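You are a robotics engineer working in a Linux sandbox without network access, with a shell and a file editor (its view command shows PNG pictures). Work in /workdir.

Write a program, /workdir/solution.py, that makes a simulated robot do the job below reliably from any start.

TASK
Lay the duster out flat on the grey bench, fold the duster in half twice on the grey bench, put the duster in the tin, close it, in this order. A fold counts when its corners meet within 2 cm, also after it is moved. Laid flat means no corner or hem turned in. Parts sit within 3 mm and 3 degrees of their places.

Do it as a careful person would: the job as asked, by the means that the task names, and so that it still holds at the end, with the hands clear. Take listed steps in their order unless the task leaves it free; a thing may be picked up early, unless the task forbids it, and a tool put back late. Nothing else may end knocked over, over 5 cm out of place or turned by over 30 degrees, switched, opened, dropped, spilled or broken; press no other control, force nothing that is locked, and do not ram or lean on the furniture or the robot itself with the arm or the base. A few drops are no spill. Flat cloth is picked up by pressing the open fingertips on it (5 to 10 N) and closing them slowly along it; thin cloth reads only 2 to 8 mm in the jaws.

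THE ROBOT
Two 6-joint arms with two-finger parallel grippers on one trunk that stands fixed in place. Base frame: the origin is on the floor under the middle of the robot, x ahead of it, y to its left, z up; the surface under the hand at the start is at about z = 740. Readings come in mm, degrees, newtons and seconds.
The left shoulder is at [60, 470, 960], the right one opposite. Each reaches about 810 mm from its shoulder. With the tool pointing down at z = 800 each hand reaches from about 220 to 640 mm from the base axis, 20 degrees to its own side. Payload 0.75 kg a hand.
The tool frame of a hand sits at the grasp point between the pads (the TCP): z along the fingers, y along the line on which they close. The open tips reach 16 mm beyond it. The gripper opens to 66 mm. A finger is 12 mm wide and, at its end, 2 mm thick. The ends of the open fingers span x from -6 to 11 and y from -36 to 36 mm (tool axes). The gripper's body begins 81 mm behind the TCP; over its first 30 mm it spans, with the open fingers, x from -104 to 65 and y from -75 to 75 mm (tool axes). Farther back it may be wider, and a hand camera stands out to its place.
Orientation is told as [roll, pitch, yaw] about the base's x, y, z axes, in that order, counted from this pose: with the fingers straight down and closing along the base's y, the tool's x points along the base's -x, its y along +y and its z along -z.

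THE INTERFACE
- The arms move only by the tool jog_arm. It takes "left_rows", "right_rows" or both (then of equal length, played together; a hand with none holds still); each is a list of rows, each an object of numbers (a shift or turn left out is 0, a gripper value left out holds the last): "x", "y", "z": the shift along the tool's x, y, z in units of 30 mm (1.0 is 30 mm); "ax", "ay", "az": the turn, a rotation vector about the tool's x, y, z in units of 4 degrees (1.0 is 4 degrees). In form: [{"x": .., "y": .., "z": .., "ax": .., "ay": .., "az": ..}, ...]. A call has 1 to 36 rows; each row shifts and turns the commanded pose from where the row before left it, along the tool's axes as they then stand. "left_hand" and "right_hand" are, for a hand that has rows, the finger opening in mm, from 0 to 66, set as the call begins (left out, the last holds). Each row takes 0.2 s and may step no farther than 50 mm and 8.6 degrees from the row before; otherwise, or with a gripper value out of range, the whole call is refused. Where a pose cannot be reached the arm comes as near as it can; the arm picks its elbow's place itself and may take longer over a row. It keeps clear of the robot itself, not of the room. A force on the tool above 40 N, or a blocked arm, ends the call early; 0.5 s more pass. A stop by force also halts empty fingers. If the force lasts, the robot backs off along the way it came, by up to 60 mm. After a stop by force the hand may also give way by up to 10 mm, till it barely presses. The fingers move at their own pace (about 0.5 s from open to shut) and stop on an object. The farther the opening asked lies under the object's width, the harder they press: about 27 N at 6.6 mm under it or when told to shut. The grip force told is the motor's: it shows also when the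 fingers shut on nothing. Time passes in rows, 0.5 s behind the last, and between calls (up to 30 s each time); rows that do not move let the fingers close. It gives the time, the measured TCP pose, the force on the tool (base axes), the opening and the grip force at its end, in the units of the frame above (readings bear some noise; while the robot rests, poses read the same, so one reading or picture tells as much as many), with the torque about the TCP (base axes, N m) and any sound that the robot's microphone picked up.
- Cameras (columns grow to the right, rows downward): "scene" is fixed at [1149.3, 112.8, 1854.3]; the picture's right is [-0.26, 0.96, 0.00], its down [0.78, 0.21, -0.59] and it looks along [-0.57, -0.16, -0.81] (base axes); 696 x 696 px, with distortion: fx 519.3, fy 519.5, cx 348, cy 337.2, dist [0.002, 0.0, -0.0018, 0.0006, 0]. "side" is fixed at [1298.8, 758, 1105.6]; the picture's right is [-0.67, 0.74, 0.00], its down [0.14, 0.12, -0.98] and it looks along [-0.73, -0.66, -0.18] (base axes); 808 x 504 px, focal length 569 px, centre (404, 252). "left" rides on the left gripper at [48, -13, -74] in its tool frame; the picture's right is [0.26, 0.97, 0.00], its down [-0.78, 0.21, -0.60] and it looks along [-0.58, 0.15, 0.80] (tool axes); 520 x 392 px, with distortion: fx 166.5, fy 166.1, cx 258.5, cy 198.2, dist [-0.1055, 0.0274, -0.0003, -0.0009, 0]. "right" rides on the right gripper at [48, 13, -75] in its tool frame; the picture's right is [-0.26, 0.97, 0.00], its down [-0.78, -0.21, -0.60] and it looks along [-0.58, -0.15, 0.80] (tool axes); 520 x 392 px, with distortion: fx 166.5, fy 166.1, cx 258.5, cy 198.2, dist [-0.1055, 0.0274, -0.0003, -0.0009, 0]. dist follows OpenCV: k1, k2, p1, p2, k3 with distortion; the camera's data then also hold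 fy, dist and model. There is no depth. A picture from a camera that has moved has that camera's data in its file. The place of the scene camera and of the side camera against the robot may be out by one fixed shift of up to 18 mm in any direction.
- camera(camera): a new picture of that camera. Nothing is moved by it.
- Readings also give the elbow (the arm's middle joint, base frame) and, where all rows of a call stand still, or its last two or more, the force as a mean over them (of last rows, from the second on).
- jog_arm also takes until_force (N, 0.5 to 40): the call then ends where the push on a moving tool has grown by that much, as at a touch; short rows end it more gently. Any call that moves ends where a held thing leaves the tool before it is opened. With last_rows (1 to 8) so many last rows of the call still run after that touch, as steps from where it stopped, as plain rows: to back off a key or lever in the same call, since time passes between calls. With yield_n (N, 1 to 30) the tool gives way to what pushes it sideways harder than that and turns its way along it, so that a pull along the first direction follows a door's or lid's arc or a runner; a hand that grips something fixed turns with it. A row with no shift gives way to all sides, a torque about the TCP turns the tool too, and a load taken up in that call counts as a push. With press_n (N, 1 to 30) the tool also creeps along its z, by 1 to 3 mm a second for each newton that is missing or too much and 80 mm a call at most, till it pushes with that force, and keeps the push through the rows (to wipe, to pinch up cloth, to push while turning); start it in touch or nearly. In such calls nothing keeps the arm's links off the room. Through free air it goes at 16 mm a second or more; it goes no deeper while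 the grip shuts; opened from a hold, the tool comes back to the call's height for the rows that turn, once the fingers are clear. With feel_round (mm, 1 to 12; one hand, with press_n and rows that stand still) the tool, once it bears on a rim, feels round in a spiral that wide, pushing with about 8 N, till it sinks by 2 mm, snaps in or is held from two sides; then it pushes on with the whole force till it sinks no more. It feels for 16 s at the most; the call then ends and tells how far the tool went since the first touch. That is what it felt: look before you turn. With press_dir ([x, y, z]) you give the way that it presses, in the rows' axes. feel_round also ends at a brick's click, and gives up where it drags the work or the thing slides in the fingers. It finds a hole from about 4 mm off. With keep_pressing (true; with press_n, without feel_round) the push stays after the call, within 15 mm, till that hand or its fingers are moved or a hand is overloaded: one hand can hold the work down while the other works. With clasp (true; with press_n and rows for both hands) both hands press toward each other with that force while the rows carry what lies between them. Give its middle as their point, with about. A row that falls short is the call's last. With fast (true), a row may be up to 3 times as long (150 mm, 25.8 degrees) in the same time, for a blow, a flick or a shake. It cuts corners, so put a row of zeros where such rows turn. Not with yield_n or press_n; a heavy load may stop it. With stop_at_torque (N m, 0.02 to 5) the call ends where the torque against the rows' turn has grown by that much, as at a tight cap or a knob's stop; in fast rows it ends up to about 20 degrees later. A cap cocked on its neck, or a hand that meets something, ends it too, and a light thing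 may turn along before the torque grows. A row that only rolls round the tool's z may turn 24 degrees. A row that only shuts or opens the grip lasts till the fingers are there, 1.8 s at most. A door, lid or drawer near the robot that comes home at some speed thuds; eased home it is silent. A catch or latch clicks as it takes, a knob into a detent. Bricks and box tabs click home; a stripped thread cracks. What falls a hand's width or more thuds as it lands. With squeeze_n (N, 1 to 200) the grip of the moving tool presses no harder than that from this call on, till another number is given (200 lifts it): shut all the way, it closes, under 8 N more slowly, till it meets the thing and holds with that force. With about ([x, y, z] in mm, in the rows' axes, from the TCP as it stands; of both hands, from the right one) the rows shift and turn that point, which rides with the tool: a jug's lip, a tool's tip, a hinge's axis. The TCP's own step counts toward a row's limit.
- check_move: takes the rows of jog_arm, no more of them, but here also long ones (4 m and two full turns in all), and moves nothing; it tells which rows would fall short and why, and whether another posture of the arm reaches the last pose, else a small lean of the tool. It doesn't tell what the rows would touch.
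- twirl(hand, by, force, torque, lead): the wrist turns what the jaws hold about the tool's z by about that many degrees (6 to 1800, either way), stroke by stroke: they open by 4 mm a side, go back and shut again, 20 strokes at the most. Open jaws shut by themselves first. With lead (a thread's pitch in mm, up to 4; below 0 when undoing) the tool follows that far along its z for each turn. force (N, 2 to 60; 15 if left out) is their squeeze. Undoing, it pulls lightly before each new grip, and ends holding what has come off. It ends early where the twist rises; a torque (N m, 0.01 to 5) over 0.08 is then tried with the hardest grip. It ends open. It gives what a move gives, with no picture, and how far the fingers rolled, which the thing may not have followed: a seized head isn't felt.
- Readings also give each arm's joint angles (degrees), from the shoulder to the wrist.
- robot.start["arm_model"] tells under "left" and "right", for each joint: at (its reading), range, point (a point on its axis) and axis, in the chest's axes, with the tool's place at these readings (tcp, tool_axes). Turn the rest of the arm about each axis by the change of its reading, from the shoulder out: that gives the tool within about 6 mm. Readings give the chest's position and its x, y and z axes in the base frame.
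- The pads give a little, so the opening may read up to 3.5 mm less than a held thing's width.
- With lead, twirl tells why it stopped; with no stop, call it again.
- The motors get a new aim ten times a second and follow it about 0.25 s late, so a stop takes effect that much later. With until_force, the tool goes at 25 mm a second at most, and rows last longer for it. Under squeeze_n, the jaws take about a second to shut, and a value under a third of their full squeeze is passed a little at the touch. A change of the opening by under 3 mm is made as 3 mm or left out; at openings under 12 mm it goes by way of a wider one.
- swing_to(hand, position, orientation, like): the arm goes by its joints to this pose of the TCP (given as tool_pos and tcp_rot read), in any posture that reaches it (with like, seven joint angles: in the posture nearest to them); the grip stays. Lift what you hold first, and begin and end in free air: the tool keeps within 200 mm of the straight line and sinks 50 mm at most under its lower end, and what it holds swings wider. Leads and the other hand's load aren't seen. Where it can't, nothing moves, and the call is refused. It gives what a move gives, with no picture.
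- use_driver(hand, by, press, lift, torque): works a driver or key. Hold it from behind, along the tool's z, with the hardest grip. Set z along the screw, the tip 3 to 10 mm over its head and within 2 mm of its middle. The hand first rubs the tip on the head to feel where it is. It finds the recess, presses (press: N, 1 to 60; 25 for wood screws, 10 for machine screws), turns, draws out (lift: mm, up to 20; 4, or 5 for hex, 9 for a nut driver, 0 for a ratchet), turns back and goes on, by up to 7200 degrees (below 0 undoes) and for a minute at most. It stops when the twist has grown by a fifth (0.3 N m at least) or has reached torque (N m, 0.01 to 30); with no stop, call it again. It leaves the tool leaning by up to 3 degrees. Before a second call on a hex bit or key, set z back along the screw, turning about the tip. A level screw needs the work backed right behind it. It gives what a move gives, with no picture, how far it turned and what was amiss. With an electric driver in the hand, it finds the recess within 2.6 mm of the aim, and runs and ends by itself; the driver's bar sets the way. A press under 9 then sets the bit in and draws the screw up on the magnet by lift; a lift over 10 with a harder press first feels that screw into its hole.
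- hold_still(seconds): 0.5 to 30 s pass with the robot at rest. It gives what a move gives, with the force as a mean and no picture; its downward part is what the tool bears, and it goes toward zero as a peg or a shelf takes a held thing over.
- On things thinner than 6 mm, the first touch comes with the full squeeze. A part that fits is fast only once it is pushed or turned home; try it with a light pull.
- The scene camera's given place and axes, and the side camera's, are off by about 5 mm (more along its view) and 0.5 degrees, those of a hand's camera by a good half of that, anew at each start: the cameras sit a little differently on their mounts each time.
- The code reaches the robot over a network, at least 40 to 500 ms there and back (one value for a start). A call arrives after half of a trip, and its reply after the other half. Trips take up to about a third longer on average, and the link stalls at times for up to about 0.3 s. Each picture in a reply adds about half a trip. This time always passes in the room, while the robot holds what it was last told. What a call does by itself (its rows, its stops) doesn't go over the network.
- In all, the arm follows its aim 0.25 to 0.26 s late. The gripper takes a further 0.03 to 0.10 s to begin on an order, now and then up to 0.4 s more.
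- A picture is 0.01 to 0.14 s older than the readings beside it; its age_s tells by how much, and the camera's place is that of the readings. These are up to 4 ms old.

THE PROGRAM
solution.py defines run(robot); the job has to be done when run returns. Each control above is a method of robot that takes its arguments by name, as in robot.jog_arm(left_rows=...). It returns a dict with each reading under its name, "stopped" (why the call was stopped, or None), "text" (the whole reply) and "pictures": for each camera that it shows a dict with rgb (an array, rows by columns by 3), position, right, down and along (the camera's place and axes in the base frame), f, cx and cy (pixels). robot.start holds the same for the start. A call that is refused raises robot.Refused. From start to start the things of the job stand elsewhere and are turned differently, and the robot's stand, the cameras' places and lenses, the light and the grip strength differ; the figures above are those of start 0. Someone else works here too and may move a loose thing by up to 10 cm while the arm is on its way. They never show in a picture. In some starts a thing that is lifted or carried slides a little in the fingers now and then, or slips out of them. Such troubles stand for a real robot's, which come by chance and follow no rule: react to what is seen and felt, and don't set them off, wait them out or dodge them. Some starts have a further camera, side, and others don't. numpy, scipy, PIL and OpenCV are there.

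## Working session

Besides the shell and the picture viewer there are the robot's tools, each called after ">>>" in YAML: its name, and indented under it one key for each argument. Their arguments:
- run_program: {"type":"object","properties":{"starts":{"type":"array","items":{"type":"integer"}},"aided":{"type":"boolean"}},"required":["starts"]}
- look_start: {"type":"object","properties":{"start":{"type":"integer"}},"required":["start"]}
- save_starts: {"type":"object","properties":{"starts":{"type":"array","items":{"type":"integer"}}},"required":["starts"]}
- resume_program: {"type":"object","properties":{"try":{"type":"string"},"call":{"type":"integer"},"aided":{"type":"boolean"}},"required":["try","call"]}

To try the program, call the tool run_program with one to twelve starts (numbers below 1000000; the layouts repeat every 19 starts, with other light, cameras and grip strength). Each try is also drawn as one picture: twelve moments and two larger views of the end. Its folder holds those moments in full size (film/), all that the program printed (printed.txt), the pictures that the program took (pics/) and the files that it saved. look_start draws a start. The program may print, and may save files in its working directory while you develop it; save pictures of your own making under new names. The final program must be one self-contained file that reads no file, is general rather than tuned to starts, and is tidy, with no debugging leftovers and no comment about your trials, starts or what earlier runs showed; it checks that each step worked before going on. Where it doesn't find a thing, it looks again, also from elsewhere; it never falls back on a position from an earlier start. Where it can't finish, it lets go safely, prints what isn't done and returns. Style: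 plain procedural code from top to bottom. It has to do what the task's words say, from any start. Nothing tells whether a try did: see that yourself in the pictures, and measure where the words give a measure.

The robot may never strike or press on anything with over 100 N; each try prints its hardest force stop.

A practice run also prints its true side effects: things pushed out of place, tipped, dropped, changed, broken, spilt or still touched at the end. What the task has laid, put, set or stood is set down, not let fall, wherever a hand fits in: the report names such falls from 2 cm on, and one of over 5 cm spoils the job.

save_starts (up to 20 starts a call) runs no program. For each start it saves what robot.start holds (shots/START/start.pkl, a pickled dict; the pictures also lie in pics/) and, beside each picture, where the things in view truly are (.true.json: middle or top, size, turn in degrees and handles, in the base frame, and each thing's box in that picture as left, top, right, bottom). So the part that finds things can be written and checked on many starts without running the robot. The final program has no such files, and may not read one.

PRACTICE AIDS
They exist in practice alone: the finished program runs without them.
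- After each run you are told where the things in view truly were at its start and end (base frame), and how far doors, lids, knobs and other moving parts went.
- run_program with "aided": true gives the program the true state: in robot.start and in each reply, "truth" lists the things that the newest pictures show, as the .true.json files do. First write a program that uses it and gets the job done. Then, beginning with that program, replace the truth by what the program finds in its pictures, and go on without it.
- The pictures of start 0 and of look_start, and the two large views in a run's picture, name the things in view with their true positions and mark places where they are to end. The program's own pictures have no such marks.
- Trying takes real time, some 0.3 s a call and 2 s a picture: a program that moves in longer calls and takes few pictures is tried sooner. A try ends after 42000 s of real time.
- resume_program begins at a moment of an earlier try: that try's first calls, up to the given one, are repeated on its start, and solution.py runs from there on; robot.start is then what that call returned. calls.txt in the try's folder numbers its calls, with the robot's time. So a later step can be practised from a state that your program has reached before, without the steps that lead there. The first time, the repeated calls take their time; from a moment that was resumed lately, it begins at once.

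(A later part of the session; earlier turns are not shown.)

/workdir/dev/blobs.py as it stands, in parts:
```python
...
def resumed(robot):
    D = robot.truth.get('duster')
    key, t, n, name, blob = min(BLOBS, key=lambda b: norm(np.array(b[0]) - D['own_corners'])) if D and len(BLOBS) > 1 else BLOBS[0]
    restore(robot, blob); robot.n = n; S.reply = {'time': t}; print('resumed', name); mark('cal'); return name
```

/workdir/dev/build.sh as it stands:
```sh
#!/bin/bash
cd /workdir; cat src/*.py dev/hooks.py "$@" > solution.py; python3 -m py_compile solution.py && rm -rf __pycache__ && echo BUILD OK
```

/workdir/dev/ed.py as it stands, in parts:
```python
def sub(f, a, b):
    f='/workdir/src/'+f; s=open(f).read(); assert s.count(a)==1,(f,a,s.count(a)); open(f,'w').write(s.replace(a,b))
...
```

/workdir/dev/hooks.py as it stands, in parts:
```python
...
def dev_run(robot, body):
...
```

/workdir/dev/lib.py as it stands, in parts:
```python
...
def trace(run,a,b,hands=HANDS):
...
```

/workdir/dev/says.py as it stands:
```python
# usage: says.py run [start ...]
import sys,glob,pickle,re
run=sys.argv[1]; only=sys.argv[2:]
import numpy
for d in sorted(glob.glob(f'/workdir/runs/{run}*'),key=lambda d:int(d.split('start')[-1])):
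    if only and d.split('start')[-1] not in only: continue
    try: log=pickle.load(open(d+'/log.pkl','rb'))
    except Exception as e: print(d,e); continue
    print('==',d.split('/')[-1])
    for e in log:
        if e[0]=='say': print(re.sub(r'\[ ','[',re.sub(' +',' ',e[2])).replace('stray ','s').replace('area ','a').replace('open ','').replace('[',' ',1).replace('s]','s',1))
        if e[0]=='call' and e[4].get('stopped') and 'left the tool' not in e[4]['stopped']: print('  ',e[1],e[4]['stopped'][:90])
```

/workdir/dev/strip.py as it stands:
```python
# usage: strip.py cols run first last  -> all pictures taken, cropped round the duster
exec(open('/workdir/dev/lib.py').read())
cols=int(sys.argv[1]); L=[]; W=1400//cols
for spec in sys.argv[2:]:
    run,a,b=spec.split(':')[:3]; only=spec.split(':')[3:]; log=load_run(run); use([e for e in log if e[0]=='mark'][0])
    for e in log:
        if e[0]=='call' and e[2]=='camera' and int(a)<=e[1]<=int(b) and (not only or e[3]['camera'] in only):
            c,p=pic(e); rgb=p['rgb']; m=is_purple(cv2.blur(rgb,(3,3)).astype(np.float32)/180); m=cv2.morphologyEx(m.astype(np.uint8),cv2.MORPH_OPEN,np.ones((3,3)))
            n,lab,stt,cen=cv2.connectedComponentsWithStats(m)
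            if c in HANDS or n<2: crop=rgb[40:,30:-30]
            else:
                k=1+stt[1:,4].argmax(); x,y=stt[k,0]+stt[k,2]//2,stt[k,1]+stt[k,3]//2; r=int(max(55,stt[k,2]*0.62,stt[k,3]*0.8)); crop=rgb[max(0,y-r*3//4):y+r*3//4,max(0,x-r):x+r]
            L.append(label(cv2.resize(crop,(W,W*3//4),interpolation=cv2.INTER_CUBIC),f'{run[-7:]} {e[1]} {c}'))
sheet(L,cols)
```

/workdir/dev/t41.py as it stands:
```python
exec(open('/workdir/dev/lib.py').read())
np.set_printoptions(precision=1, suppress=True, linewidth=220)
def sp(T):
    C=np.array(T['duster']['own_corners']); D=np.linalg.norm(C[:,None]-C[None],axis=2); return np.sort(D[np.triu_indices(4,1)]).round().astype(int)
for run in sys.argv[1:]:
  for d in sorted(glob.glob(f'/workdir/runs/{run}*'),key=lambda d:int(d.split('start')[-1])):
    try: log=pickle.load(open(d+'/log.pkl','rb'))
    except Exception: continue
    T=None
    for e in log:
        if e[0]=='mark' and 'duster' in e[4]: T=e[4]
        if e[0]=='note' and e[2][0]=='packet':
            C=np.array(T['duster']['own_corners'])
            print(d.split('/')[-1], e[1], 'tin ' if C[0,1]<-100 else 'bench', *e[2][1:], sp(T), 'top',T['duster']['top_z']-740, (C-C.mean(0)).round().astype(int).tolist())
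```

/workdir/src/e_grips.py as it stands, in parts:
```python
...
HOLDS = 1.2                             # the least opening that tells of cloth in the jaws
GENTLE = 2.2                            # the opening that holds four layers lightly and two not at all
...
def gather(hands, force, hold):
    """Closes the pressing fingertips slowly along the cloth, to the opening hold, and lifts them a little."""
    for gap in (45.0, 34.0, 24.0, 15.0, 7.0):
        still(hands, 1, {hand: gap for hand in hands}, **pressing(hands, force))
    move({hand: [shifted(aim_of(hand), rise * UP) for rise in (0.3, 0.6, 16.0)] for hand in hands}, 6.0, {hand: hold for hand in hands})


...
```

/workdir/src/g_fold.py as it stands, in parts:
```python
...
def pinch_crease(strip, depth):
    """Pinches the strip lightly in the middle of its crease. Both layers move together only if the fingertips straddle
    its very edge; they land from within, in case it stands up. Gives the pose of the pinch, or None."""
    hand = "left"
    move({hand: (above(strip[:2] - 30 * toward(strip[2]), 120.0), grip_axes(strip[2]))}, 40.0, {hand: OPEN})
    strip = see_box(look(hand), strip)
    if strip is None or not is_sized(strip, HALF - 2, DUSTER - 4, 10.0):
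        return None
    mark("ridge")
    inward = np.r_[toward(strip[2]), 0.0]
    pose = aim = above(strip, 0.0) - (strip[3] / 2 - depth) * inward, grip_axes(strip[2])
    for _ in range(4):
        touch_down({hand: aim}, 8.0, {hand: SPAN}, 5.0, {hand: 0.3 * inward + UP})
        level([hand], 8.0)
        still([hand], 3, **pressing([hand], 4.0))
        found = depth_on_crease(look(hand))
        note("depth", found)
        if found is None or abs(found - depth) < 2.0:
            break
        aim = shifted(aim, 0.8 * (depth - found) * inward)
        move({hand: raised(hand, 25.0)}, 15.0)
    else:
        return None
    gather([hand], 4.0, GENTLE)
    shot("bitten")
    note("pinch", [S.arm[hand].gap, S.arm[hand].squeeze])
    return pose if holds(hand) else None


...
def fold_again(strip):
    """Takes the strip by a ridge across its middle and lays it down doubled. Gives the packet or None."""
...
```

```bash
cd /workdir; python3 dev/says.py 048 36 41 | cut -c1-110 | grep -vE "taut|smooth" ; cat dev/sees.py
```

```text
== 048_start36
 21 24s calibrated 0.97/183 1.00/654 1.00/495
 37 48s lid moved True [1.7 -4.4]
 38 48s SEE [191 158] s69 a0.40 | 0.35 [97 98 141 156 185 249] top 54
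 38 48s pair 180.0 r c2/3 l c3/5
 70 90s length 192.0
 86 111s SEE [226 208] s29 a0.79 | 0.81 [190 209 220 220 285 307] top 22
 98 129s SEE [238 227] s23 a0.90 | 0.91 [187 220 236 246 310 316] top 22
 110 147s SEE [236 236] s17 a0.96 | 0.96 [218 224 240 247 307 347] top 14
 122 164s SEE [236 237] s15 a0.97 | 0.97 [219 225 239 247 310 346] top 13
 134 181s SEE [236 238] s16 a0.97 | 0.97 [218 228 237 248 310 347] top 12
 134 181s pair 0.0 l c3/3 r c0/6
 157 214s length 192.0
 173 236s SEE [211 239] s22 a0.86 | 0.87 [195 224 224 232 292 326] top 29
 185 253s SEE [232 244] s23 a0.96 | 0.95 [212 229 236 242 299 348] top 14
 197 270s SEE [237 244] s22 a0.99 | 1.0 [216 228 243 245 309 348] top 8
 209 286s SEE [236 244] s22 a0.99 | 1.0 [216 228 242 245 307 349] top 7
 221 304s SEE [237 244] s22 a0.99 | 1.0 [216 227 241 246 308 348] top 7
 221 304s pair 180.0 r c1/21 l c2/5
 244 334s length 178.0
 260 356s SEE [236 235] s23 a0.93 | 0.96 [207 222 227 242 295 339] top 21
 272 374s SEE [234 239] s17 a0.96 | 0.95 [217 229 229 238 302 343] top 14
 284 391s SEE [239 244] s16 a1.01 | 1.0 [222 228 244 246 319 344] top 7
 296 407s SEE [239 241] s16 a1.00 | 1.0 [223 225 245 245 317 345] top 6
 308 424s SEE [240 243] s16 a1.01 | 1.0 [221 226 247 248 319 346] top 7
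 308 424s pair 0.0 l c3/5 r c0/2
 329 457s length 186.0
 345 478s SEE [240 241] s17 a1.00 | 0.99 [224 226 233 247 318 340] top 15
 357 495s SEE [238 240] s16 a0.99 | 1.0 [224 228 233 244 317 340] top 10
 368 511s SEE [239 244] s16 a1.01 | 1.0 [223 227 240 247 321 341] top 10
 368 511s pair 0.0 l c3/6 r c0/1
 388 544s length 184.0
 404 564s SEE [214 231] s49 a0.76 | 0.78 [166 196 221 234 257 321] top 26
 416 582s SEE [236 243] s28 a0.97 | 0.97 [202 225 241 243 302 340] top 15
 428 600s SEE [239 243] s15 a1.01 | 1.0 [219 226 244 245 323 337] top 6
 440 617s SEE [240 243] s15 a1.01 | 0.99 [218 228 243 247 323 338] top 6
 452 633s SEE [240 245] s16 a1.01 | 1.0 [218 227 245 247 324 338] top 6
 452 633s pair 180.0 r c1/20 l c2/4
 475 666s length 178.0
 491 688s SEE [185 245] s26 a0.78 | 0.77 [167 187 241 245 300 301] top 27
 491 688s pair 0.0 l c3/4 r c0/3
 515 720s length 210.0
 531 740s SEE [227 245] s24 a0.92 | 0.92 [221 232 237 241 320 338] top 24
 543 756s SEE [229 244] s25 a0.93 | 0.92 [222 233 239 241 320 341] top 23
 555 772s SEE [239 243] s8 a1.01 | 1.0 [243 244 245 245 344 347] top 6
== 048_start41
 21 30s calibrated 0.99/223 1.00/649 1.00/520
 37 60s lid moved True [-5.4 -2.5]
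 38 60s SEE [246 150] s48 a0.53 | 0.43 [113 115 118 158 187 264] top 43
 38 60s pair 180.0 r c2/14 l c3/12
 62 99s length 180.0
 78 124s SEE [230 181] s28 a0.70 | 0.72 [143 200 211 244 278 278] top 41
 78 124s pair 0.0 l c3/9 r c0/7
 100 160s pinch [1.9, 0.0]
 118 189s length 206.0
 134 216s SEE [217 240] s36 a0.85 | 0.86 [151 205 233 245 273 307] top 20
 145 236s SEE [238 241] s30 a0.93 | 0.93 [191 228 241 246 306 332] top 20
 157 256s SEE [239 242] s19 a1.00 | 1.0 [220 237 246 247 323 347] top 18
 169 277s SEE [237 242] s16 a0.99 | 1.0 [211 233 246 246 315 345] top 17
 181 297s SEE [239 243] s21 a1.01 | 1.0 [224 240 245 246 328 347] top 19
 181 297s pair 180.0 r c1/15 l c2/11
 198 325s pinch [1.9, 0.0]
 217 353s length 162.0
 233 377s SEE [161 237] s24 a0.64 | 0.68 [147 155 184 245 251 269] top 29
 245 398s SEE [209 232] s39 a0.80 | 0.83 [189 195 199 246 257 325] top 24
 262 429s SEE [230 234] s37 a0.88 | 0.92 [200 204 204 242 292 308] top 20
 273 450s SEE [224 232] s26 a0.89 | 0.92 [215 218 223 239 291 339] top 19
 284 470s SEE [224 230] s18 a0.89 | 0.9 [203 224 226 245 293 339] top 20
 284 470s pair 0.0 l c3/8 r c0/8
 306 510s length 168.0
 322 538s SEE [185 239] s18 a0.76 | 0.79 [164 197 222 232 272 306] top 20
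 334 560s SEE [234 237] s31 a0.93 | 0.96 [201 222 240 247 295 345] top 17
 351 589s SEE [239 243] s17 a1.00 | 1.0 [223 228 244 247 319 346] top 7
 363 609s SEE [239 243] s18 a1.00 | 1.0 [226 226 243 248 315 349] top 8
 375 630s SEE [237 243] s15 a1.00 | 1.0 [223 226 243 248 320 344] top 6
 375 630s pair 0.0 l c3/9 r c0/7
 393 659s length 184.0
 409 690s SEE [186 240] s21 a0.75 | 0.75 [186 197 209 244 285 307] top 24
 421 712s SEE [226 237] s23 a0.91 | 0.94 [207 242 245 245 326 338] top 18
 433 733s SEE [237 243] s7 a0.99 | 1.0 [237 242 246 247 341 347] top 7
 460 777s SEE [140 244] s7 a0.59 | 0.52 [3 14 241 244 247 250] top 19
 470 794s depth 10.5
# usage: sees.py cols run[:first:last] ...   plan views round the duster at every look
exec(open('dev/lib.py').read())
L=[]; cols=int(sys.argv[1]); W=1500//cols
for spec in sys.argv[2:]:
    run,a,b=(spec.split(':')+['0','99999'])[:3] if ':' not in spec else spec.split(':'); log=load_run(run); prev=''
    for e in log:
        if e[0]=='say' and ('pair' in e[2] or 'smooth' in e[2] or 'drag' in e[2]): prev=' '.join(e[2].split()[2:]).replace('pair ','').replace('.0 ',' ')[:24]
        if e[0]=='mark' and e[2] in('see',) and int(a)<=e[1]<=int(b):
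            use(e); c=[x for x in log if x[0]=='call' and x[1]<=e[1] and 'scene' in x[4]['pictures']][-1]; v=view_of(c); st=340/W
            o=footprint(v,*bench_limits(-30.))[0]
            if o is None: continue
            lo=(o.min(0)+o.max(0))/2-170
            im=label(label(u8(plan_view(v,lo,lo+339.9,1.5,st)),f'{run[4:]} {e[1]}'),prev,W-5); prev=''
            if e[4]:
              off=S.things['tin'][:2]-e[4]['tin']['centre'][:2]
              for k,p in enumerate(np.array(e[4]['duster']['own_corners'])):
                q=((p[:2]+off-lo)[::-1]/st).astype(int); cv2.circle(im,tuple(map(int,q)),2,(255,0,0),1); cv2.putText(im,f'{k}'+(f':{p[2]-740:.0f}' if p[2]>744 else ''),(int(q[0])+4,int(q[1])),0,0.4,(0,90,0),1)
            L.append(im)
sheet(L,cols)
```

```bash
cd /workdir; python3 dev/sees.py 8 048_start36 048_start41
```

```text
(no output)
```

View /workdir/pics/m.png

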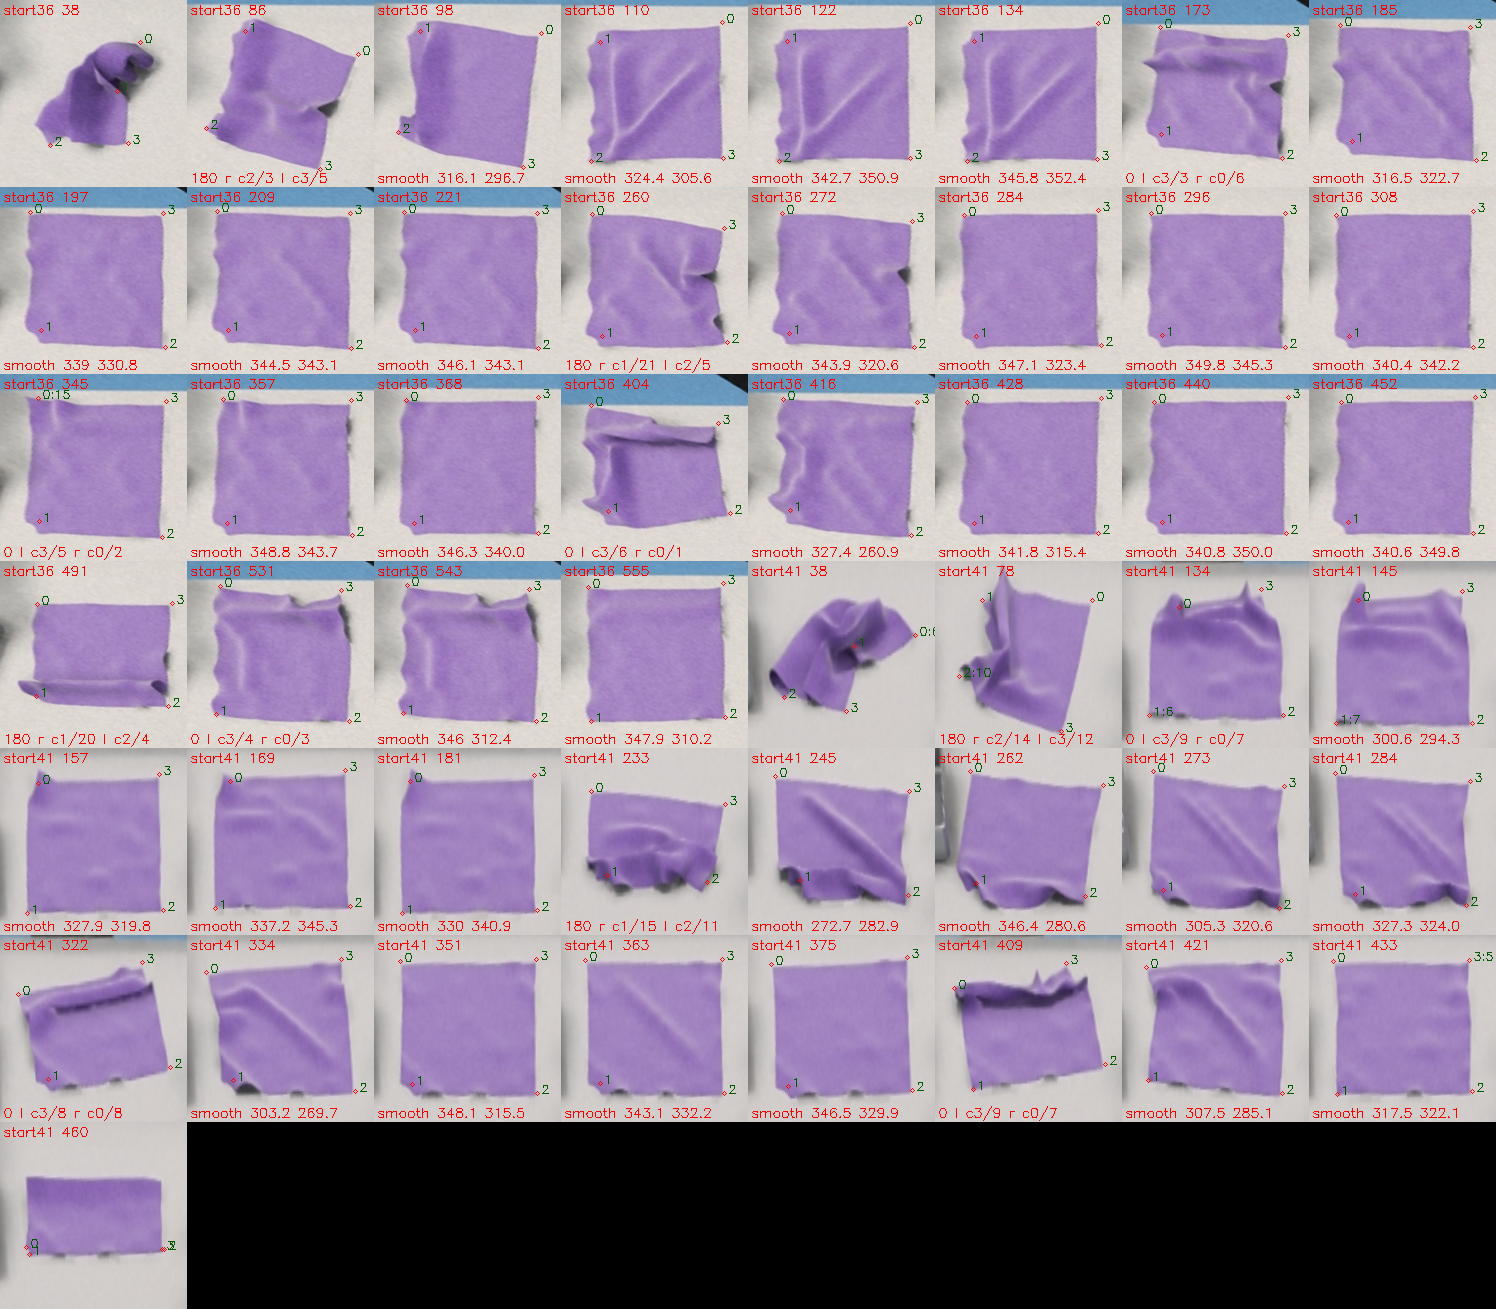

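```bash
cd /workdir; python3 dev/says.py 048 39 | cut -c1-140 | grep -B4 -A4 -iE "force|block" | head -40; grep -h -iE "force" runs/048_start39/printed.txt | head; python3 - <<'E'
import pickle
log=pickle.load(open('/workdir/runs/048_start39/log.pkl','rb'))
for e in log:
    if e[0]=='call' and e[4].get('stopped'): print(e[1], e[4]['stopped'][:150], {k:(len(v) if isinstance(v,list) else v) for k,v in e[3].items()})
E
```

```text
 474 647s pinch [2.6, 0.3]
 478 653s SEE [124 233] s13 a0.49 | 0.48 [7 7 239 245 245 250] top 26
 490 670s SEE [119 246] s6 a0.51 | 0.52 [7 7 236 241 242 246] top 12
 501 684s depth 4.2
   507 stopped in row 5 (left hand): the force on the tool passed its limit at 40 N (the readings
 509 693s shot bitten [312.5 56.3 11.6] gap 1.9 grip 0.0 F 1.0 [5 6 241 244 247 250] top 22.0
 509 693s pinch [1.9, 0.0]
 513 699s SEE [121 238] s12 a0.49 | 0.5 [5 6 241 245 247 251] top 20
 525 716s SEE [118 246] s7 a0.50 | 0.53 [6 7 237 241 242 246] top 12
 535 728s depth 1.2
   541 stopped in row 2 (left hand): the force on the tool passed its limit at 40 N (the readings
 543 740s shot bitten [312.1 66.1 3.1] gap 1.6 grip 33.1 F -0.2 [5 7 235 239 240 245] top 26.0
 543 740s pinch [1.6, 33.1]
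 546 744s shot drawn [276.5 75.7 24.5] gap 2.9 grip 0.0 F 0.6 [6 6 236 241 241 247] top 31.0
 553 750s shot slid [375.4 57.6 10.2] gap 35.8 grip 0.4 F -2.1 [8 12 235 243 244 252] top 29.0
56 stopped in row 1 (right hand): the held thing left the tool; the commanded pose is now the measured one {'right_rows': 1, 'left_rows': 1, 'press_n': 8.0, 'press_dir': 3, 'right_hand': 15.0, 'left_hand': 15.0}
57 stopped in row 1 (right hand): the held thing left the tool; the commanded pose is now the measured one {'right_rows': 1, 'left_rows': 1, 'press_n': 8.0, 'press_dir': 3, 'right_hand': 7.0, 'left_hand': 7.0}
138 stopped in row 1 (left hand): the held thing left the tool; the commanded pose is now the measured one {'left_rows': 1, 'right_rows': 1, 'press_n': 8.0, 'press_dir': 3, 'left_hand': 7.0, 'right_hand': 7.0}
321 stopped in row 1 (left hand): the held thing left the tool; the commanded pose is now the measured one {'left_rows': 1, 'right_rows': 1, 'press_n': 8.0, 'press_dir': 3, 'left_hand': 7.0, 'right_hand': 7.0}
507 stopped in row 5 (left hand): the force on the tool passed its limit at 40 N (the readings are from after the stop); the commanded pose is now the mea {'left_rows': 5, 'left_hand': 2.2}
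541 stopped in row 2 (left hand): the force on the tool passed its limit at 40 N (the readings are from after the stop); the commanded pose is now the mea {'left_rows': 5, 'left_hand': 2.2}
586 stopped in row 1 (right hand): the held thing left the tool; the commanded pose is now the measured one {'right_rows': 1, 'left_rows': 1, 'press_n': 8.0, 'press_dir': 3, 'right_hand': 7.0, 'left_hand': 7.0}
```

```bash
cd /workdir; cat src/h_lid.py
```

```text
# ---------------------------------------------------------------- the lid

KNOB_HOLD = 14.0                        # the fingertips' height over the lid's underside when they hold its knob
SEATED = 39.5                           # how much higher the lid lies on the tin than on the bench


def holds_knob(hand):
    return 20 < S.arm[hand].gap < 36


def knob_hold(hand, goal, lift, goal_lift):
    """A pose on the lid's knob from which the hand can carry the lid to the goal, and by how much it is then turned."""
    lid, choices = S.things["lid"], []
    for lean in (0.0, 10.0, 20.0, 30.0):
        for yaw in lid[2] + 90.0 * np.arange(4):
            pose = above(lid, KNOB_HOLD + lift), grip_axes(yaw, lean)
            for spin in wrap(goal[2] - lid[2], 90.0) + np.array([0.0, 90.0, -90.0]):
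                end = shifted(carried(pose, lid, np.r_[goal[:2], lid[2] + spin]), (goal_lift - lift) * UP)
                if all(has_room(hand, shifted(p, rise * UP), ()) for p in (pose, end) for rise in (0.0, 75.0)):
                    awkward = abs(wrap(yaw + 25 * SIDE[hand])) + abs(wrap(yaw + spin + 25 * SIDE[hand]))
                    choices.append((awkward + abs(spin), pose, spin))
        if choices:
            return min(choices, key=lambda choice: choice[0])[1:]
    return None


def pick_lid(hand, goal, lift=0.0, goal_lift=0.0):
    """Grips the lid's knob. Gives the hand's pose, the lid's (x, y, yaw) and its turn on the way to the goal, or None."""
    for rise in (75.0, 45.0):
        hold = knob_hold(hand, goal, lift, goal_lift)
        if hold is None:
            return None
        clear = raised(hand, max(0.0, hold[0][0][2] + rise - aim_of(hand)[0][2]))
        move({hand: [clear, shifted(hold[0], rise * UP)]}, 40.0, {hand: OPEN})
    hold = None if see_closely(hand, "lid", lift) is None else knob_hold(hand, goal, lift, goal_lift)
    if hold is None or move({hand: [shifted(hold[0], 28 * UP), hold[0]]}, 10.0):
        return None
    settle({hand: hold[0]}, 1.5, 2)
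    still([hand], 2, {hand: 0.0})
    if not holds_knob(hand):
        return None
    pose, lid = pose_of(hand), S.things["lid"]
    closing = unit(pose[1][:2, 1])
    lid[:2] += closing * ((pose[0][:2] - lid[:2]) @ closing)
    return pose, lid.copy(), hold[1]


def put_down(hand, pose):
    """Carries the lid across to over this pose of the hand, lowers it to the bench and lets go."""
    if holds_knob(hand):
        move({hand: [(np.r_[pose[0][:2], aim_of(hand)[0][2]], pose[1]), shifted(pose, 6 * UP)]}, 25.0)
        move({hand: shifted(pose, -1.5 * UP)}, 3.0)
    let_go([hand])


def move_lid(hand, goal, lift=0.0):
    """Carries the lid, low over the bench, to a place on it. Tells whether it then lies there."""
    hold = pick_lid(hand, goal, lift)
    if hold:
        pose, lid, spin = hold
        move({hand: shifted(pose, 18 * UP)}, 25.0)
        put_down(hand, shifted(carried(pose, lid, np.r_[goal[:2], lid[2] + spin]), -lift * UP))
    else:
        let_go([hand])
    park()
    locate("lid")
    note("lid moved", bool(hold), S.things["lid"][:2] - goal[:2])
    return norm((S.things["lid"] - goal)[:2]) < 25


def clear_lid():
    """Sets the lid aside, to the left, if it lies where the duster is to be spread."""
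    for _ in range(5):
        if square_corners(S.things["lid"], LID_HALF)[:, 1].min() > 295:
            return
        x, y = np.clip(S.things["lid"][0], 300.0, 450.0), min(425.0, bench_limits(95.0)[1][1])
        move_lid("left", np.array([x, y, 0.0]))
    raise Trouble("the lid could not be set aside")


def passing_place():
    """A place beside the tin where both hands reach the lid."""
    return np.array([340.0, max(10.0, square_corners(S.things["tin"], TIN_HALF)[:, 1].max() + 140), S.things["tin"][2]])


def set_lid(hand, hold):
    """Carries the lid to just over the tin, sees how it hangs in the jaws and lowers it in line with the tin.
    Tells whether it was still held there."""
    (pose, lid, spin), tin = hold, S.things["tin"]
    goal = S.things["lid"] = np.r_[tin[:2], lid[2] + spin + wrap(tin[2] - lid[2] - spin, 90.0)]
    hover = shifted(carried(pose, lid, goal), (SEATED + 12) * UP)
    move({hand: [shifted(pose, 15 * UP), shifted(pose, (SEATED + 22) * UP), shifted(hover, 10 * UP), hover]}, 25.0)
    heights = see_closely(hand, "lid", SEATED + 12) if holds_knob(hand) else None
    if heights is None:
        return False
    end = shifted(carried(pose_of(hand), S.things["lid"], goal), -(12 + heights.mean()) * UP)
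    settle({hand: shifted(end, 10 * UP)}, 0.7, 3)
    move({hand: shifted(end, 1 * UP)}, 3.0, touching=True)
    note("low", pose_of(hand)[0] - end[0])
    still([hand], 5, **pressing([hand], 4.0))
    note("down", pose_of(hand)[0] - end[0], S.arm[hand].gap)
    return True


def put_lid_on():
    """Measures the tin from where the hand will let go of the lid, then fetches the lid and sets it on.
    Tells whether it is seated: level with the rim and no higher than it should be."""
    hand, lid, tin = "right", S.things["lid"], S.things["tin"]
    pose, spin = knob_hold(hand, tin, 0.0, SEATED)
    lookout = shifted(carried(pose, lid, np.r_[tin[:2], lid[2] + spin]), (SEATED + 45) * UP)
    move({hand: [shifted(lookout, 30 * UP), lookout]}, 30.0, {hand: OPEN})
    rim = see_closely(hand, "tin")
    hold = None if rim is None else pick_lid(hand, S.things["tin"], 0.0, SEATED)
    tin = S.things["tin"]
    found, agree, _ = fit_thing("tin", tin, look("scene"))
    note("tin again", found - tin, agree)
    if not hold or agree < 8 or norm((found - tin)[:2]) > 12:
        let_go([hand])
        return False
    if not set_lid(hand, hold):
        put_down(hand, hold[0])
        return False
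    still([hand], 2, {hand: OPEN})
    move({hand: [raised(hand, 45.0), lookout]}, 20.0)
    S.things["lid"] = tin.copy()
    top = see_closely(hand, "lid", SEATED)
    note("free", lid_on_tin(), rim, top)
    return top is not None and (top - rim).max() < 2.8


def close_tin():
    """Passes the lid from the left hand to the right and sets it on the tin; takes it off again if it does not sit."""
    for _ in range(12):
        park()
        locate("lid")
        mark("lid")
        if norm((S.things["lid"] - S.things["tin"])[:2]) < 130:
            locate("lid", SEATED)
            move_lid("right", passing_place(), SEATED + 3)
            continue
        locate("tin")
        if S.things["lid"][1] > passing_place()[1] + 40 or knob_hold("right", S.things["tin"], 0.0, SEATED) is None:
            move_lid("left", passing_place())
        elif put_lid_on():
            return
    raise Trouble("the lid does not sit on the tin")
```

```bash
cd /workdir; python3 - <<'E'
import pickle, numpy as np
np.set_printoptions(precision=1, suppress=True, linewidth=200)
for run,a,b in (('048_start39',496,507),('048_start39',536,541),('048_start39',424,429),('048_start32',184,195),('048_start35',237,242),('048_start31',128,133),('048_start40',154,159)):
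    log=pickle.load(open(f'/workdir/runs/{run}/log.pkl','rb')); print(run)
    for e in log:
        if e[0]=='call' and a<=e[1]<=b and e[2]!='camera':
            r=e[4]; print(' ',e[1],r['time'],np.array(r['left_tool_pos']),np.array(r['left_tcp_rot']),'F',np.array(r['left_wrist_force']),'M',r['left_moment'],'gap',r['left_finger_gap'],r['left_grip_force'],e[3].get('left_hand'),e[3].get('press_n'),(r['stopped'] or '')[:50][-25:])
E
```

```text
048_start39
  496 678.7 [316.9  63.4 764.9] [-0.2  2.4 -3.4] F [ 0.9 -1.   1.7] M [0.06, 0.01, -0.07] gap 55.7 0.2 None None 
  497 680.5 [317.3  62.9 759.3] [-0.3  2.3 -3.3] F [-1.7  4.2 13.8] M [0.44, -0.02, 0.0] gap 56.0 1.2 None 8.0 
  498 681.6 [317.2  62.9 759.2] [ 0.1  2.  -3.3] F [-2.8  3.9  7.8] M [-0.2, -0.02, -0.06] gap 55.7 0.3 None 8.0 
  499 682.6 [317.1  62.8 759.2] [ 0.   2.1 -3.2] F [-2.2  5.3  9.2] M [-0.06, -0.09, 0.04] gap 55.7 0.1 None 8.0 
  500 683.8 [317.   62.9 759.3] [ 0.1  2.2 -3.2] F [-1.5  2.1  4.9] M [-0.08, -0.08, -0.01] gap 55.7 0.0 None 4.0 
  502 685.2 [317.   62.5 759.3] [ 0.   2.1 -3.2] F [-1.7  1.6  5.2] M [-0.06, 0.02, -0.03] gap 42.6 0.4 45.0 4.0 
  503 687.0 [316.8  62.4 759.3] [ 0.   2.1 -3.2] F [-1.9  2.5  5.2] M [-0.09, -0.07, 0.0] gap 32.3 1.4 34.0 4.0 
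  504 688.6 [317.3  61.2 759.2] [-0.2  2.1 -3.1] F [ 1.2 -1.3  8. ] M [0.06, -0.02, -0.04] gap 23.0 0.1 24.0 4.0 
  505 690.1 [317.   62.1 759.3] [ 0.1  2.1 -3.2] F [-1.6  1.2  5.2] M [-0.05, 0.02, -0.03] gap 15.0 0.1 15.0 4.0 
  506 691.6 [317.3  61.4 759.1] [-0.2  2.  -3.2] F [ 1.3 -1.3  8. ] M [0.1, -0.02, 0.03] gap 6.7 0.1 7.0 4.0 
  507 693.2 [314.6  61.2 769.6] [-0.1  2.1 -3.4] F [-1.3  2.4  1. ] M [0.02, 0.01, -0.06] gap 1.9 0.0 2.2 None nd): the force on the too
048_start39
  536 729.7 [314.4  70.7 759.3] [ 0.   2.5 -7.8] F [ 1.2 -2.6  4.7] M [-0.07, 0.06, -0.02] gap 43.8 1.1 45.0 4.0 
  537 731.2 [314.2  71.7 759.2] [ 0.2  2.7 -7.7] F [0.  2.1 6.2] M [-0.16, -0.05, -0.02] gap 33.9 0.0 34.0 4.0 
  538 736.9 [313.9  70.8 759.1] [-0.1  2.7 -7.7] F [-0.9  1.2  6.1] M [-0.06, -0.02, 0.02] gap 24.3 0.3 24.0 4.0 
  539 737.9 [314.1  70.9 759.1] [ 0.   2.6 -7.7] F [-0.1 -1.7  5.8] M [-0.04, 0.02, -0.03] gap 14.4 1.0 15.0 4.0 
  540 739.5 [314.3  70.5 759.1] [ 0.   2.4 -7.8] F [ 0.2 -1.4  5.7] M [-0.08, -0.01, -0.08] gap 6.7 0.1 7.0 4.0 
  541 740.4 [314.2  70.6 761.1] [-0.1  2.4 -7.9] F [ 0.9 -0.7 -0.2] M [0.06, 0.0, -0.01] gap 1.6 33.1 2.2 None nd): the force on the too
048_start39
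  424 586.3 [336.6  47.3 759.4] [0.3 2.3 5.2] F [ 0.1 -1.   4.8] M [-0.08, 0.05, -0.04] gap 43.5 1.5 45.0 4.0 
  425 587.3 [335.8  46.6 759.3] [0.2 2.5 5.3] F [-0.3  1.1  5.9] M [-0.06, -0.08, -0.02] gap 32.6 0.7 34.0 4.0 
  426 588.3 [335.8  46.4 759.3] [0.2 2.3 5.4] F [ 0.  -0.8  6.3] M [-0.04, 0.0, -0.01] gap 24.0 1.4 24.0 4.0 
  427 589.3 [335.8  46.1 759.4] [0.2 2.2 5.2] F [ 0.6 -1.1  5.6] M [0.0, 0.04, -0.03] gap 14.4 1.2 15.0 4.0 
  428 590.9 [335.3  46.4 759.4] [0.2 2.5 5.3] F [0.4 0.8 5.4] M [-0.02, -0.06, 0.05] gap 6.4 0.1 7.0 4.0 
  429 592.5 [332.9  50.3 767.8] [1.4 3.  5.4] F [ 1.6 -1.6 -2. ] M [-0.05, -0.07, -0.05] gap 2.6 0.1 2.2 None 
048_start32
  184 304.2 [348.1  38.  773.4] [-2.3  0.5 -2.8] F [ 0.2 -0.9  0.6] M [0.06, -0.02, -0.06] gap 56.1 0.2 56.0 None 
  185 305.3 [345.7  40.4 768.7] [-1.9  0.6 -2.6] F [0.5 0.1 1.3] M [0.03, -0.01, -0.02] gap 56.1 0.1 None None 
  186 306.8 [342.7  39.7 761.8] [-1.6  0.2 -3.2] F [-0.2 -0.4  1.3] M [0.03, 0.04, -0.04] gap 56.1 0.1 None None 
  187 308.9 [342.9  38.9 759.8] [-1.8  0.  -3.1] F [-1.   3.2 11.2] M [-0.01, 0.02, -0.06] gap 55.8 0.0 None 8.0 
  188 310.4 [342.8  39.  759.9] [-1.7  0.1 -3.1] F [ 0.2 -1.   6.2] M [-0.22, -0.08, -0.01] gap 55.8 0.0 None 4.0 
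  190 312.2 [342.6  38.4 759.8] [-1.9  0.  -3.1] F [ 1.9 -2.5  7.9] M [0.15, -0.01, -0.06] gap 44.3 1.3 45.0 4.0 
  191 313.8 [342.   38.9 760. ] [-1.8  0.2 -3.2] F [1.3 0.3 4.7] M [-0.03, -0.11, 0.01] gap 32.2 0.1 34.0 4.0 
  192 315.0 [341.8  39.1 760. ] [-1.7  0.1 -3.1] F [-0.2  1.6  4.7] M [-0.04, 0.0, -0.04] gap 22.6 0.6 24.0 4.0 
  193 316.3 [341.9  38.6 760. ] [-1.8  0.1 -3.1] F [ 0.8 -0.4  7.6] M [0.09, -0.02, -0.02] gap 15.2 1.3 15.0 4.0 
  194 318.1 [342.   38.3 759.8] [-1.9  0.  -3.1] F [ 0.6 -1.   6.6] M [0.09, -0.04, -0.04] gap 6.8 0.0 7.0 4.0 
  195 320.0 [339.3  41.9 768.8] [-0.9  0.8 -3.3] F [ 1.3 -3.5 -2.7] M [-0.05, -0.02, -0.01] gap 1.9 1.5 2.2 None 
048_start35
  237 319.1 [336.7  40.  757.9] [ 1.5 -2.4 -1. ] F [ 1.  -2.1  5.7] M [-0.06, 0.02, 0.01] gap 43.8 1.2 45.0 4.0 
  238 320.1 [336.7  39.8 757.9] [ 1.5 -2.5 -1. ] F [ 0.2 -1.   5.7] M [0.0, 0.04, -0.06] gap 34.0 1.1 34.0 4.0 
  239 321.6 [336.5  39.2 758. ] [ 1.3 -2.5 -0.9] F [ 2.1 -1.9  7.9] M [0.07, -0.01, 0.01] gap 24.3 0.1 24.0 4.0 
  240 322.6 [336.1  39.9 758.2] [ 1.6 -2.3 -0.9] F [-1.4  0.7  3.8] M [-0.09, -0.04, 0.0] gap 14.4 0.2 15.0 4.0 
  241 324.2 [335.9  39.4 758.2] [ 1.5 -2.5 -1.1] F [-0.7  1.2  5.1] M [-0.08, -0.03, 0.0] gap 6.3 0.1 7.0 4.0 
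  242 326.4 [333.3  44.3 765.8] [ 2.9 -1.6 -0.9] F [ 0.5 -0.4 -2.6] M [-0.04, 0.01, 0.0] gap 3.1 3.5 2.2 None 
048_start31
  128 200.5 [339.7  49.9 757.3] [1.4 0.1 0.1] F [-0.9  2.6  5.3] M [-0.14, -0.04, 0.0] gap 43.6 0.8 45.0 4.0 
  129 201.6 [339.7  49.5 757.2] [1.3 0.1 0.2] F [ 0.9 -0.4  6.4] M [0.06, -0.01, -0.04] gap 34.3 0.6 34.0 4.0 
  130 202.8 [339.3  50.  757.3] [1.5 0.2 0.2] F [-1.   2.4  4.9] M [-0.11, -0.06, -0.02] gap 22.4 0.9 24.0 4.0 
  131 204.5 [339.3  49.5 757.3] [1.4 0.2 0.2] F [ 0.8 -0.6  4.8] M [0.04, -0.03, -0.02] gap 13.2 0.6 15.0 4.0 
  132 206.3 [339.3  49.4 757.4] [1.3 0.2 0.2] F [0.8 0.1 6.6] M [-0.01, -0.02, -0.04] gap 6.6 0.0 7.0 4.0 
  133 208.1 [336.2  53.9 764.9] [2.7 1.1 0.3] F [ 0.5 -1.3 -2.5] M [-0.04, 0.0, 0.01] gap 2.6 0.8 2.2 None 
048_start40
  154 216.9 [338.8  47.  757.2] [ 1.6 -0.4  1. ] F [ 0.9 -0.2  4.5] M [-0.01, 0.01, 0.03] gap 43.0 0.1 45.0 4.0 
  155 218.0 [338.3  46.8 757.2] [ 1.5 -0.2  1.1] F [-1.   1.5  5.2] M [-0.06, -0.09, -0.03] gap 33.2 0.6 34.0 4.0 
  156 219.1 [338.2  46.3 757. ] [ 1.5 -0.3  1. ] F [0.8 0.4 5.4] M [0.03, -0.05, 0.05] gap 23.5 0.4 24.0 4.0 
  157 220.1 [337.6  47.  757. ] [ 1.7 -0.1  1. ] F [-1.1  2.1  6. ] M [-0.14, -0.04, -0.05] gap 13.9 0.9 15.0 4.0 
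  158 221.8 [338.2  46.1 757. ] [ 1.6 -0.4  1.1] F [-0.9  0.4  7.1] M [-0.05, 0.01, -0.03] gap 6.5 2.7 7.0 4.0 
  159 223.9 [335.6  50.4 763.9] [2.7 0.5 1.1] F [-0.9 -0.2  0. ] M [0.03, -0.06, -0.01] gap 2.3 20.7 2.2 None nd): the held thing left 
```

```bash
cd /workdir; cat dev/resume.py; python3 - <<'E'
import pickle
log=pickle.load(open('/workdir/runs/048_start32/log.pkl','rb'))
print([(e[1],e[2]) for e in log if e[0]=='mark' and 170<e[1]<200])
print([e[2] for e in log if e[0]=='note' and 178<e[1]<190])
E
sed -n 175,190p runs/048_start32/calls.txt | cut -c1-120
```

```text
# usage: resume.py run:call ... > dev/blobs.py
exec(open('/workdir/dev/lib.py').read())
import base64, zlib
print('BLOBS = [')
for a in sys.argv[1:]:
    run, n = a.split(':'); n = int(n); log = load_run(run)
    m = [e for e in log if e[0] == 'mark' and e[1] == n][-1]; t = ([0] + [e[4]['time'] for e in log if e[0] == 'call' and e[1] <= n and 'time' in e[4]])[-1]
    key = m[4]['duster']['own_corners'] if m[4] and 'duster' in m[4] else None
    print(f' ({key}, {t}, {n}, {a!r}, {base64.b64encode(zlib.compress(pickle.dumps(m[3]))).decode()!r}),')
print(']')
print('''def resumed(robot):
    D = robot.truth.get('duster')
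    key, t, n, name, blob = min(BLOBS, key=lambda b: norm(np.array(b[0]) - D['own_corners'])) if D and len(BLOBS) > 1 else BLOBS[0]
    restore(robot, blob); robot.n = n; S.reply = {'time': t}; print('resumed', name); mark('cal'); return name''')
[(181, 'see'), (181, 'strip'), (183, 'ridge')]
[('box', 'left', array([394.31760189,  38.00129863,  -0.41163259, 120.99616601,
       242.57702015]), array([-1.72526999, -2.71280896]), '1.00'), ('landed', array([-1.28836753,  1.19003874, -0.        ])), ('level', '0.01'), ('depth', 1.9956434551395152)]
175 286.4 s jog_arm
176 288.5 s jog_arm
177 288.9 s camera
178 290.6 s jog_arm
179 293.5 s jog_arm
180 296.9 s jog_arm
181 297.3 s camera
182 301.2 s jog_arm
183 301.6 s camera
184 304.2 s jog_arm
185 305.3 s jog_arm
186 306.8 s jog_arm
187 308.9 s jog_arm
188 310.4 s jog_arm
189 310.7 s camera
190 312.2 s jog_arm
```

```bash
cd /workdir; rm -rf dev/src_048; cp -r src dev/src_048; python3 - <<'E'
exec(open('/workdir/dev/ed.py').read())
sub('g_fold.py','gather([hand], 4.0, GENTLE)','gather([hand], 4.0, HOLDS)')
E
python3 dev/resume.py 048_start32:181 > dev/blobs.py
cat > dev/x1.py <<'E'
VERBOSE = True
LIMIT = 1e9
DEPTHS = (2.0,)
def body(robot):
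    resumed(robot)
    packet = fold_again(np.array([396.0, 40.7, -0.4, 119.0, 243.0]))
def run(robot): dev_run(robot, body)
E
dev/build.sh dev/blobs.py dev/x1.py
```

```text
BUILD OK
```

>>> resume_program:
  try: "048_start32"
  call: 181
  aided: true

```text
start 32: the program ran to its end; ended at 369 s after 49 calls; force stops 0; side effects: none; picture: runs/049_start32/film.png
truly, at the start (base frame, mm): duster middle [273.0, -1.0, 755.0], its own corners [[196.0, 92.0, 754.0], [280.0, 30.0, 741.0], [334.0, -120.0, 741.0], [377.0, 8.0, 741.0]], 39% lying open; grey bench top [480.0, 10.0, 740.0], turned -90.0 degrees; box top [281.0, -322.0, 744.0], turned -177.0 degrees; tin middle [281.0, -322.0, 762.0], turned -177.0 degrees; blue lid middle [282.0, 264.0, 757.0], turned -85.0 degrees
truly, at the end (base frame, mm): duster middle [299.0, 181.0, 743.0], its own corners [[339.0, 252.0, 742.0], [341.0, 250.0, 741.0], [349.0, 237.0, 741.0], [341.0, 248.0, 747.0]], 28% lying open; grey bench top [480.0, 10.0, 740.0], turned -90.0 degrees; box top [281.0, -322.0, 744.0], turned -177.0 degrees; tin middle [281.0, -322.0, 762.0], turned -177.0 degrees; blue lid middle [306.0, 427.0, 757.0], turned -89.0 degrees
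resumed 048_start32:181
[189 310s] depth 2.0
[197 320s] shot bitten [331.1  43.7   7.8] gap 2.2 grip 21.2 F -1.8 [  1   6 231 232 236 237] top 30.0
[197 320s] pinch [2.2, 21.2]
[200 324s] shot drawn [299.4  34.9  32.6] gap 2.2 grip 21.7 F 1.9 [  2   7 167 169 172 174] top 53.0
[205 330s] shot slid [399.7  37.2  15.2] gap 36.3 grip 0.1 F 0.7 [  2   6 168 170 172 174] top 37.0
[208 333s] shot nipped [400.4  35.   15.3] gap 4.3 grip 22.1 F 0.7 [  1   6 160 161 163 164] top 43.0
[215 340s] shot slid [359.7  36.2  20.3] gap 36.3 grip 0.0 F 0.5 [  1   6 160 161 163 164] top 38.0
[218 344s] shot nipped [359.8  36.6  19.9] gap 4.7 grip 10.7 F 0.8 [  1   6 161 162 164 165] top 43.0
[218 344s] gripped 4.7 [  1   6 161 162 164 165] 10.7
[219 344s] uneven [1.6 0.6] [160.2 159.2]
[228 364s] SEE [124 112] stray 7 area 0.24 | open 0.28 [ 3  6  7 15 15 18] top 20
[230 369s] packet [125.9 125.9] 0.95
wall 460
```

```bash
cd /workdir; python3 dev/t41.py 048 049 | cut -c1-220; python3 - <<'E'
exec(open('/workdir/dev/lib.py').read())
trace('049_start32',218,229,['left'])
E
python3 dev/strip.py 4 049_start32:215:230
```

```text
048_start31 205 bench [122.7 130.3] 0.95 [ 1  3 13 13 14 14] top 11.0 [[2, -6, 1], [-1, 7, 0], [0, 7, -1], [0, -7, -1]]
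048_start31 233 tin  [126.5 120.9] 0.96 [ 1  2 10 11 11 12] top 12.0 [[-3, -4, 1], [4, 4, 0], [4, 4, 0], [-4, -4, -1]]
048_start33 383 bench [122.2 122.8] 0.98 [1 2 2 4 5 5] top 14.0 [[2, -2, 2], [0, 2, 0], [0, 0, 0], [-2, 0, -1]]
048_start33 411 tin  [124.  125.3] 0.96 [2 3 3 6 7 8] top 21.0 [[0, 0, 2], [0, 3, 0], [-1, 2, 0], [1, -5, -2]]
048_start34 431 bench [124.4 124.6] 0.96 [ 4  6  8 10 11 12] top 16.0 [[-3, 2, 2], [3, 2, -3], [5, -4, -3], [-4, -1, 4]]
048_start34 457 tin  [123.7 123.9] 0.95 [4 5 7 9 9 9] top 19.0 [[0, 2, 2], [2, 2, -3], [2, -4, -3], [-2, 0, 4]]
048_start35 278 bench [124.3 123. ] 0.97 [2 3 3 4 5 6] top 14.0 [[2, -3, 1], [0, 1, 1], [-1, 2, 0], [-2, -1, -1]]
048_start35 305 tin  [124.2 125.2] 0.96 [4 4 4 5 5 6] top 19.0 [[3, 0, 1], [1, 3, 0], [-2, 1, 0], [-1, -3, -1]]
048_start38 587 bench [125.1 125.9] 0.96 [ 4  4  5 10 13 13] top 17.0 [[4, 1, 1], [-8, -4, -1], [1, -1, 0], [2, 4, 1]]
048_start38 614 tin  [123.8 126.1] 0.97 [4 4 4 5 9 9] top 19.0 [[3, 2, 2], [-2, -5, -2], [0, 0, 0], [0, 4, 0]]
048_start40 194 bench [125.1 124.1] 0.96 [ 1  9 10 24 29 31] top 15.0 [[5, 0, 2], [4, 9, 0], [3, 8, 0], [-12, -17, -2]]
048_start40 222 tin  [127.7 125. ] 0.95 [ 4  5  6  6  7 10] top 26.0 [[0, 0, 2], [4, 4, 0], [-2, 1, 0], [-2, -5, -2]]
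048_start42 441 bench [124.6 125.3] 0.96 [ 2  9 10 12 12 16] top 14.0 [[0, 3, -2], [-2, 2, -3], [5, -5, -3], [-4, 0, 9]]
048_start42 469 tin  [123.6 126.7] 0.96 [ 5  8 10 14 14 14] top 18.0 [[1, 4, -2], [-4, 2, -4], [5, -3, -4], [-1, -2, 10]]
049_start32 230 bench [125.9 125.9] 0.95 [ 3  6  7 15 15 18] top 20.0 [[-4, 5, -1], [-2, 3, -2], [6, -10, -2], [-2, 1, 4]]
218 cam side [[427, 122, 741], [428, -43, 741], [429, -42, 741], [427, 119, 746]]
219 cam left [[427, 122, 741], [428, -43, 741], [429, -42, 741], [427, 119, 746]]
220 354s l [297.2 152.7  34.5] yaw10 z[-6.1 35.6] F2 g4.3  
221 cam side [[337, 260, 742], [338, 258, 741], [348, 244, 741], [338, 257, 747]]
222 cam scene [[337, 260, 742], [338, 258, 741], [348, 244, 741], [339, 257, 747]]
223 357s l [299.3 135.   10.7] yaw10 z[-6.6 36.3] F2 g4.7  
224 cam side [[339, 251, 742], [341, 249, 741], [349, 237, 741], [341, 248, 747]]
225 359s l [296.4 148.8  18. ] yaw10 z[-6.4 36.5] F-2 g44.6  
226 362s l [306.4 104.9  89.9] yaw10 z[-4.6 26.4] F-2 g44.6  
227 364s l [301.  334.  261.2] yaw-30 z[ 0.  -0.8] F1 g44.6  
228 cam scene [[339, 252, 742], [341, 250, 741], [349, 237, 741], [341, 248, 747]]
229 369s l [307.6 183.9 161.3] yaw10 z[0.1 0.1] F0 g66.0  
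```

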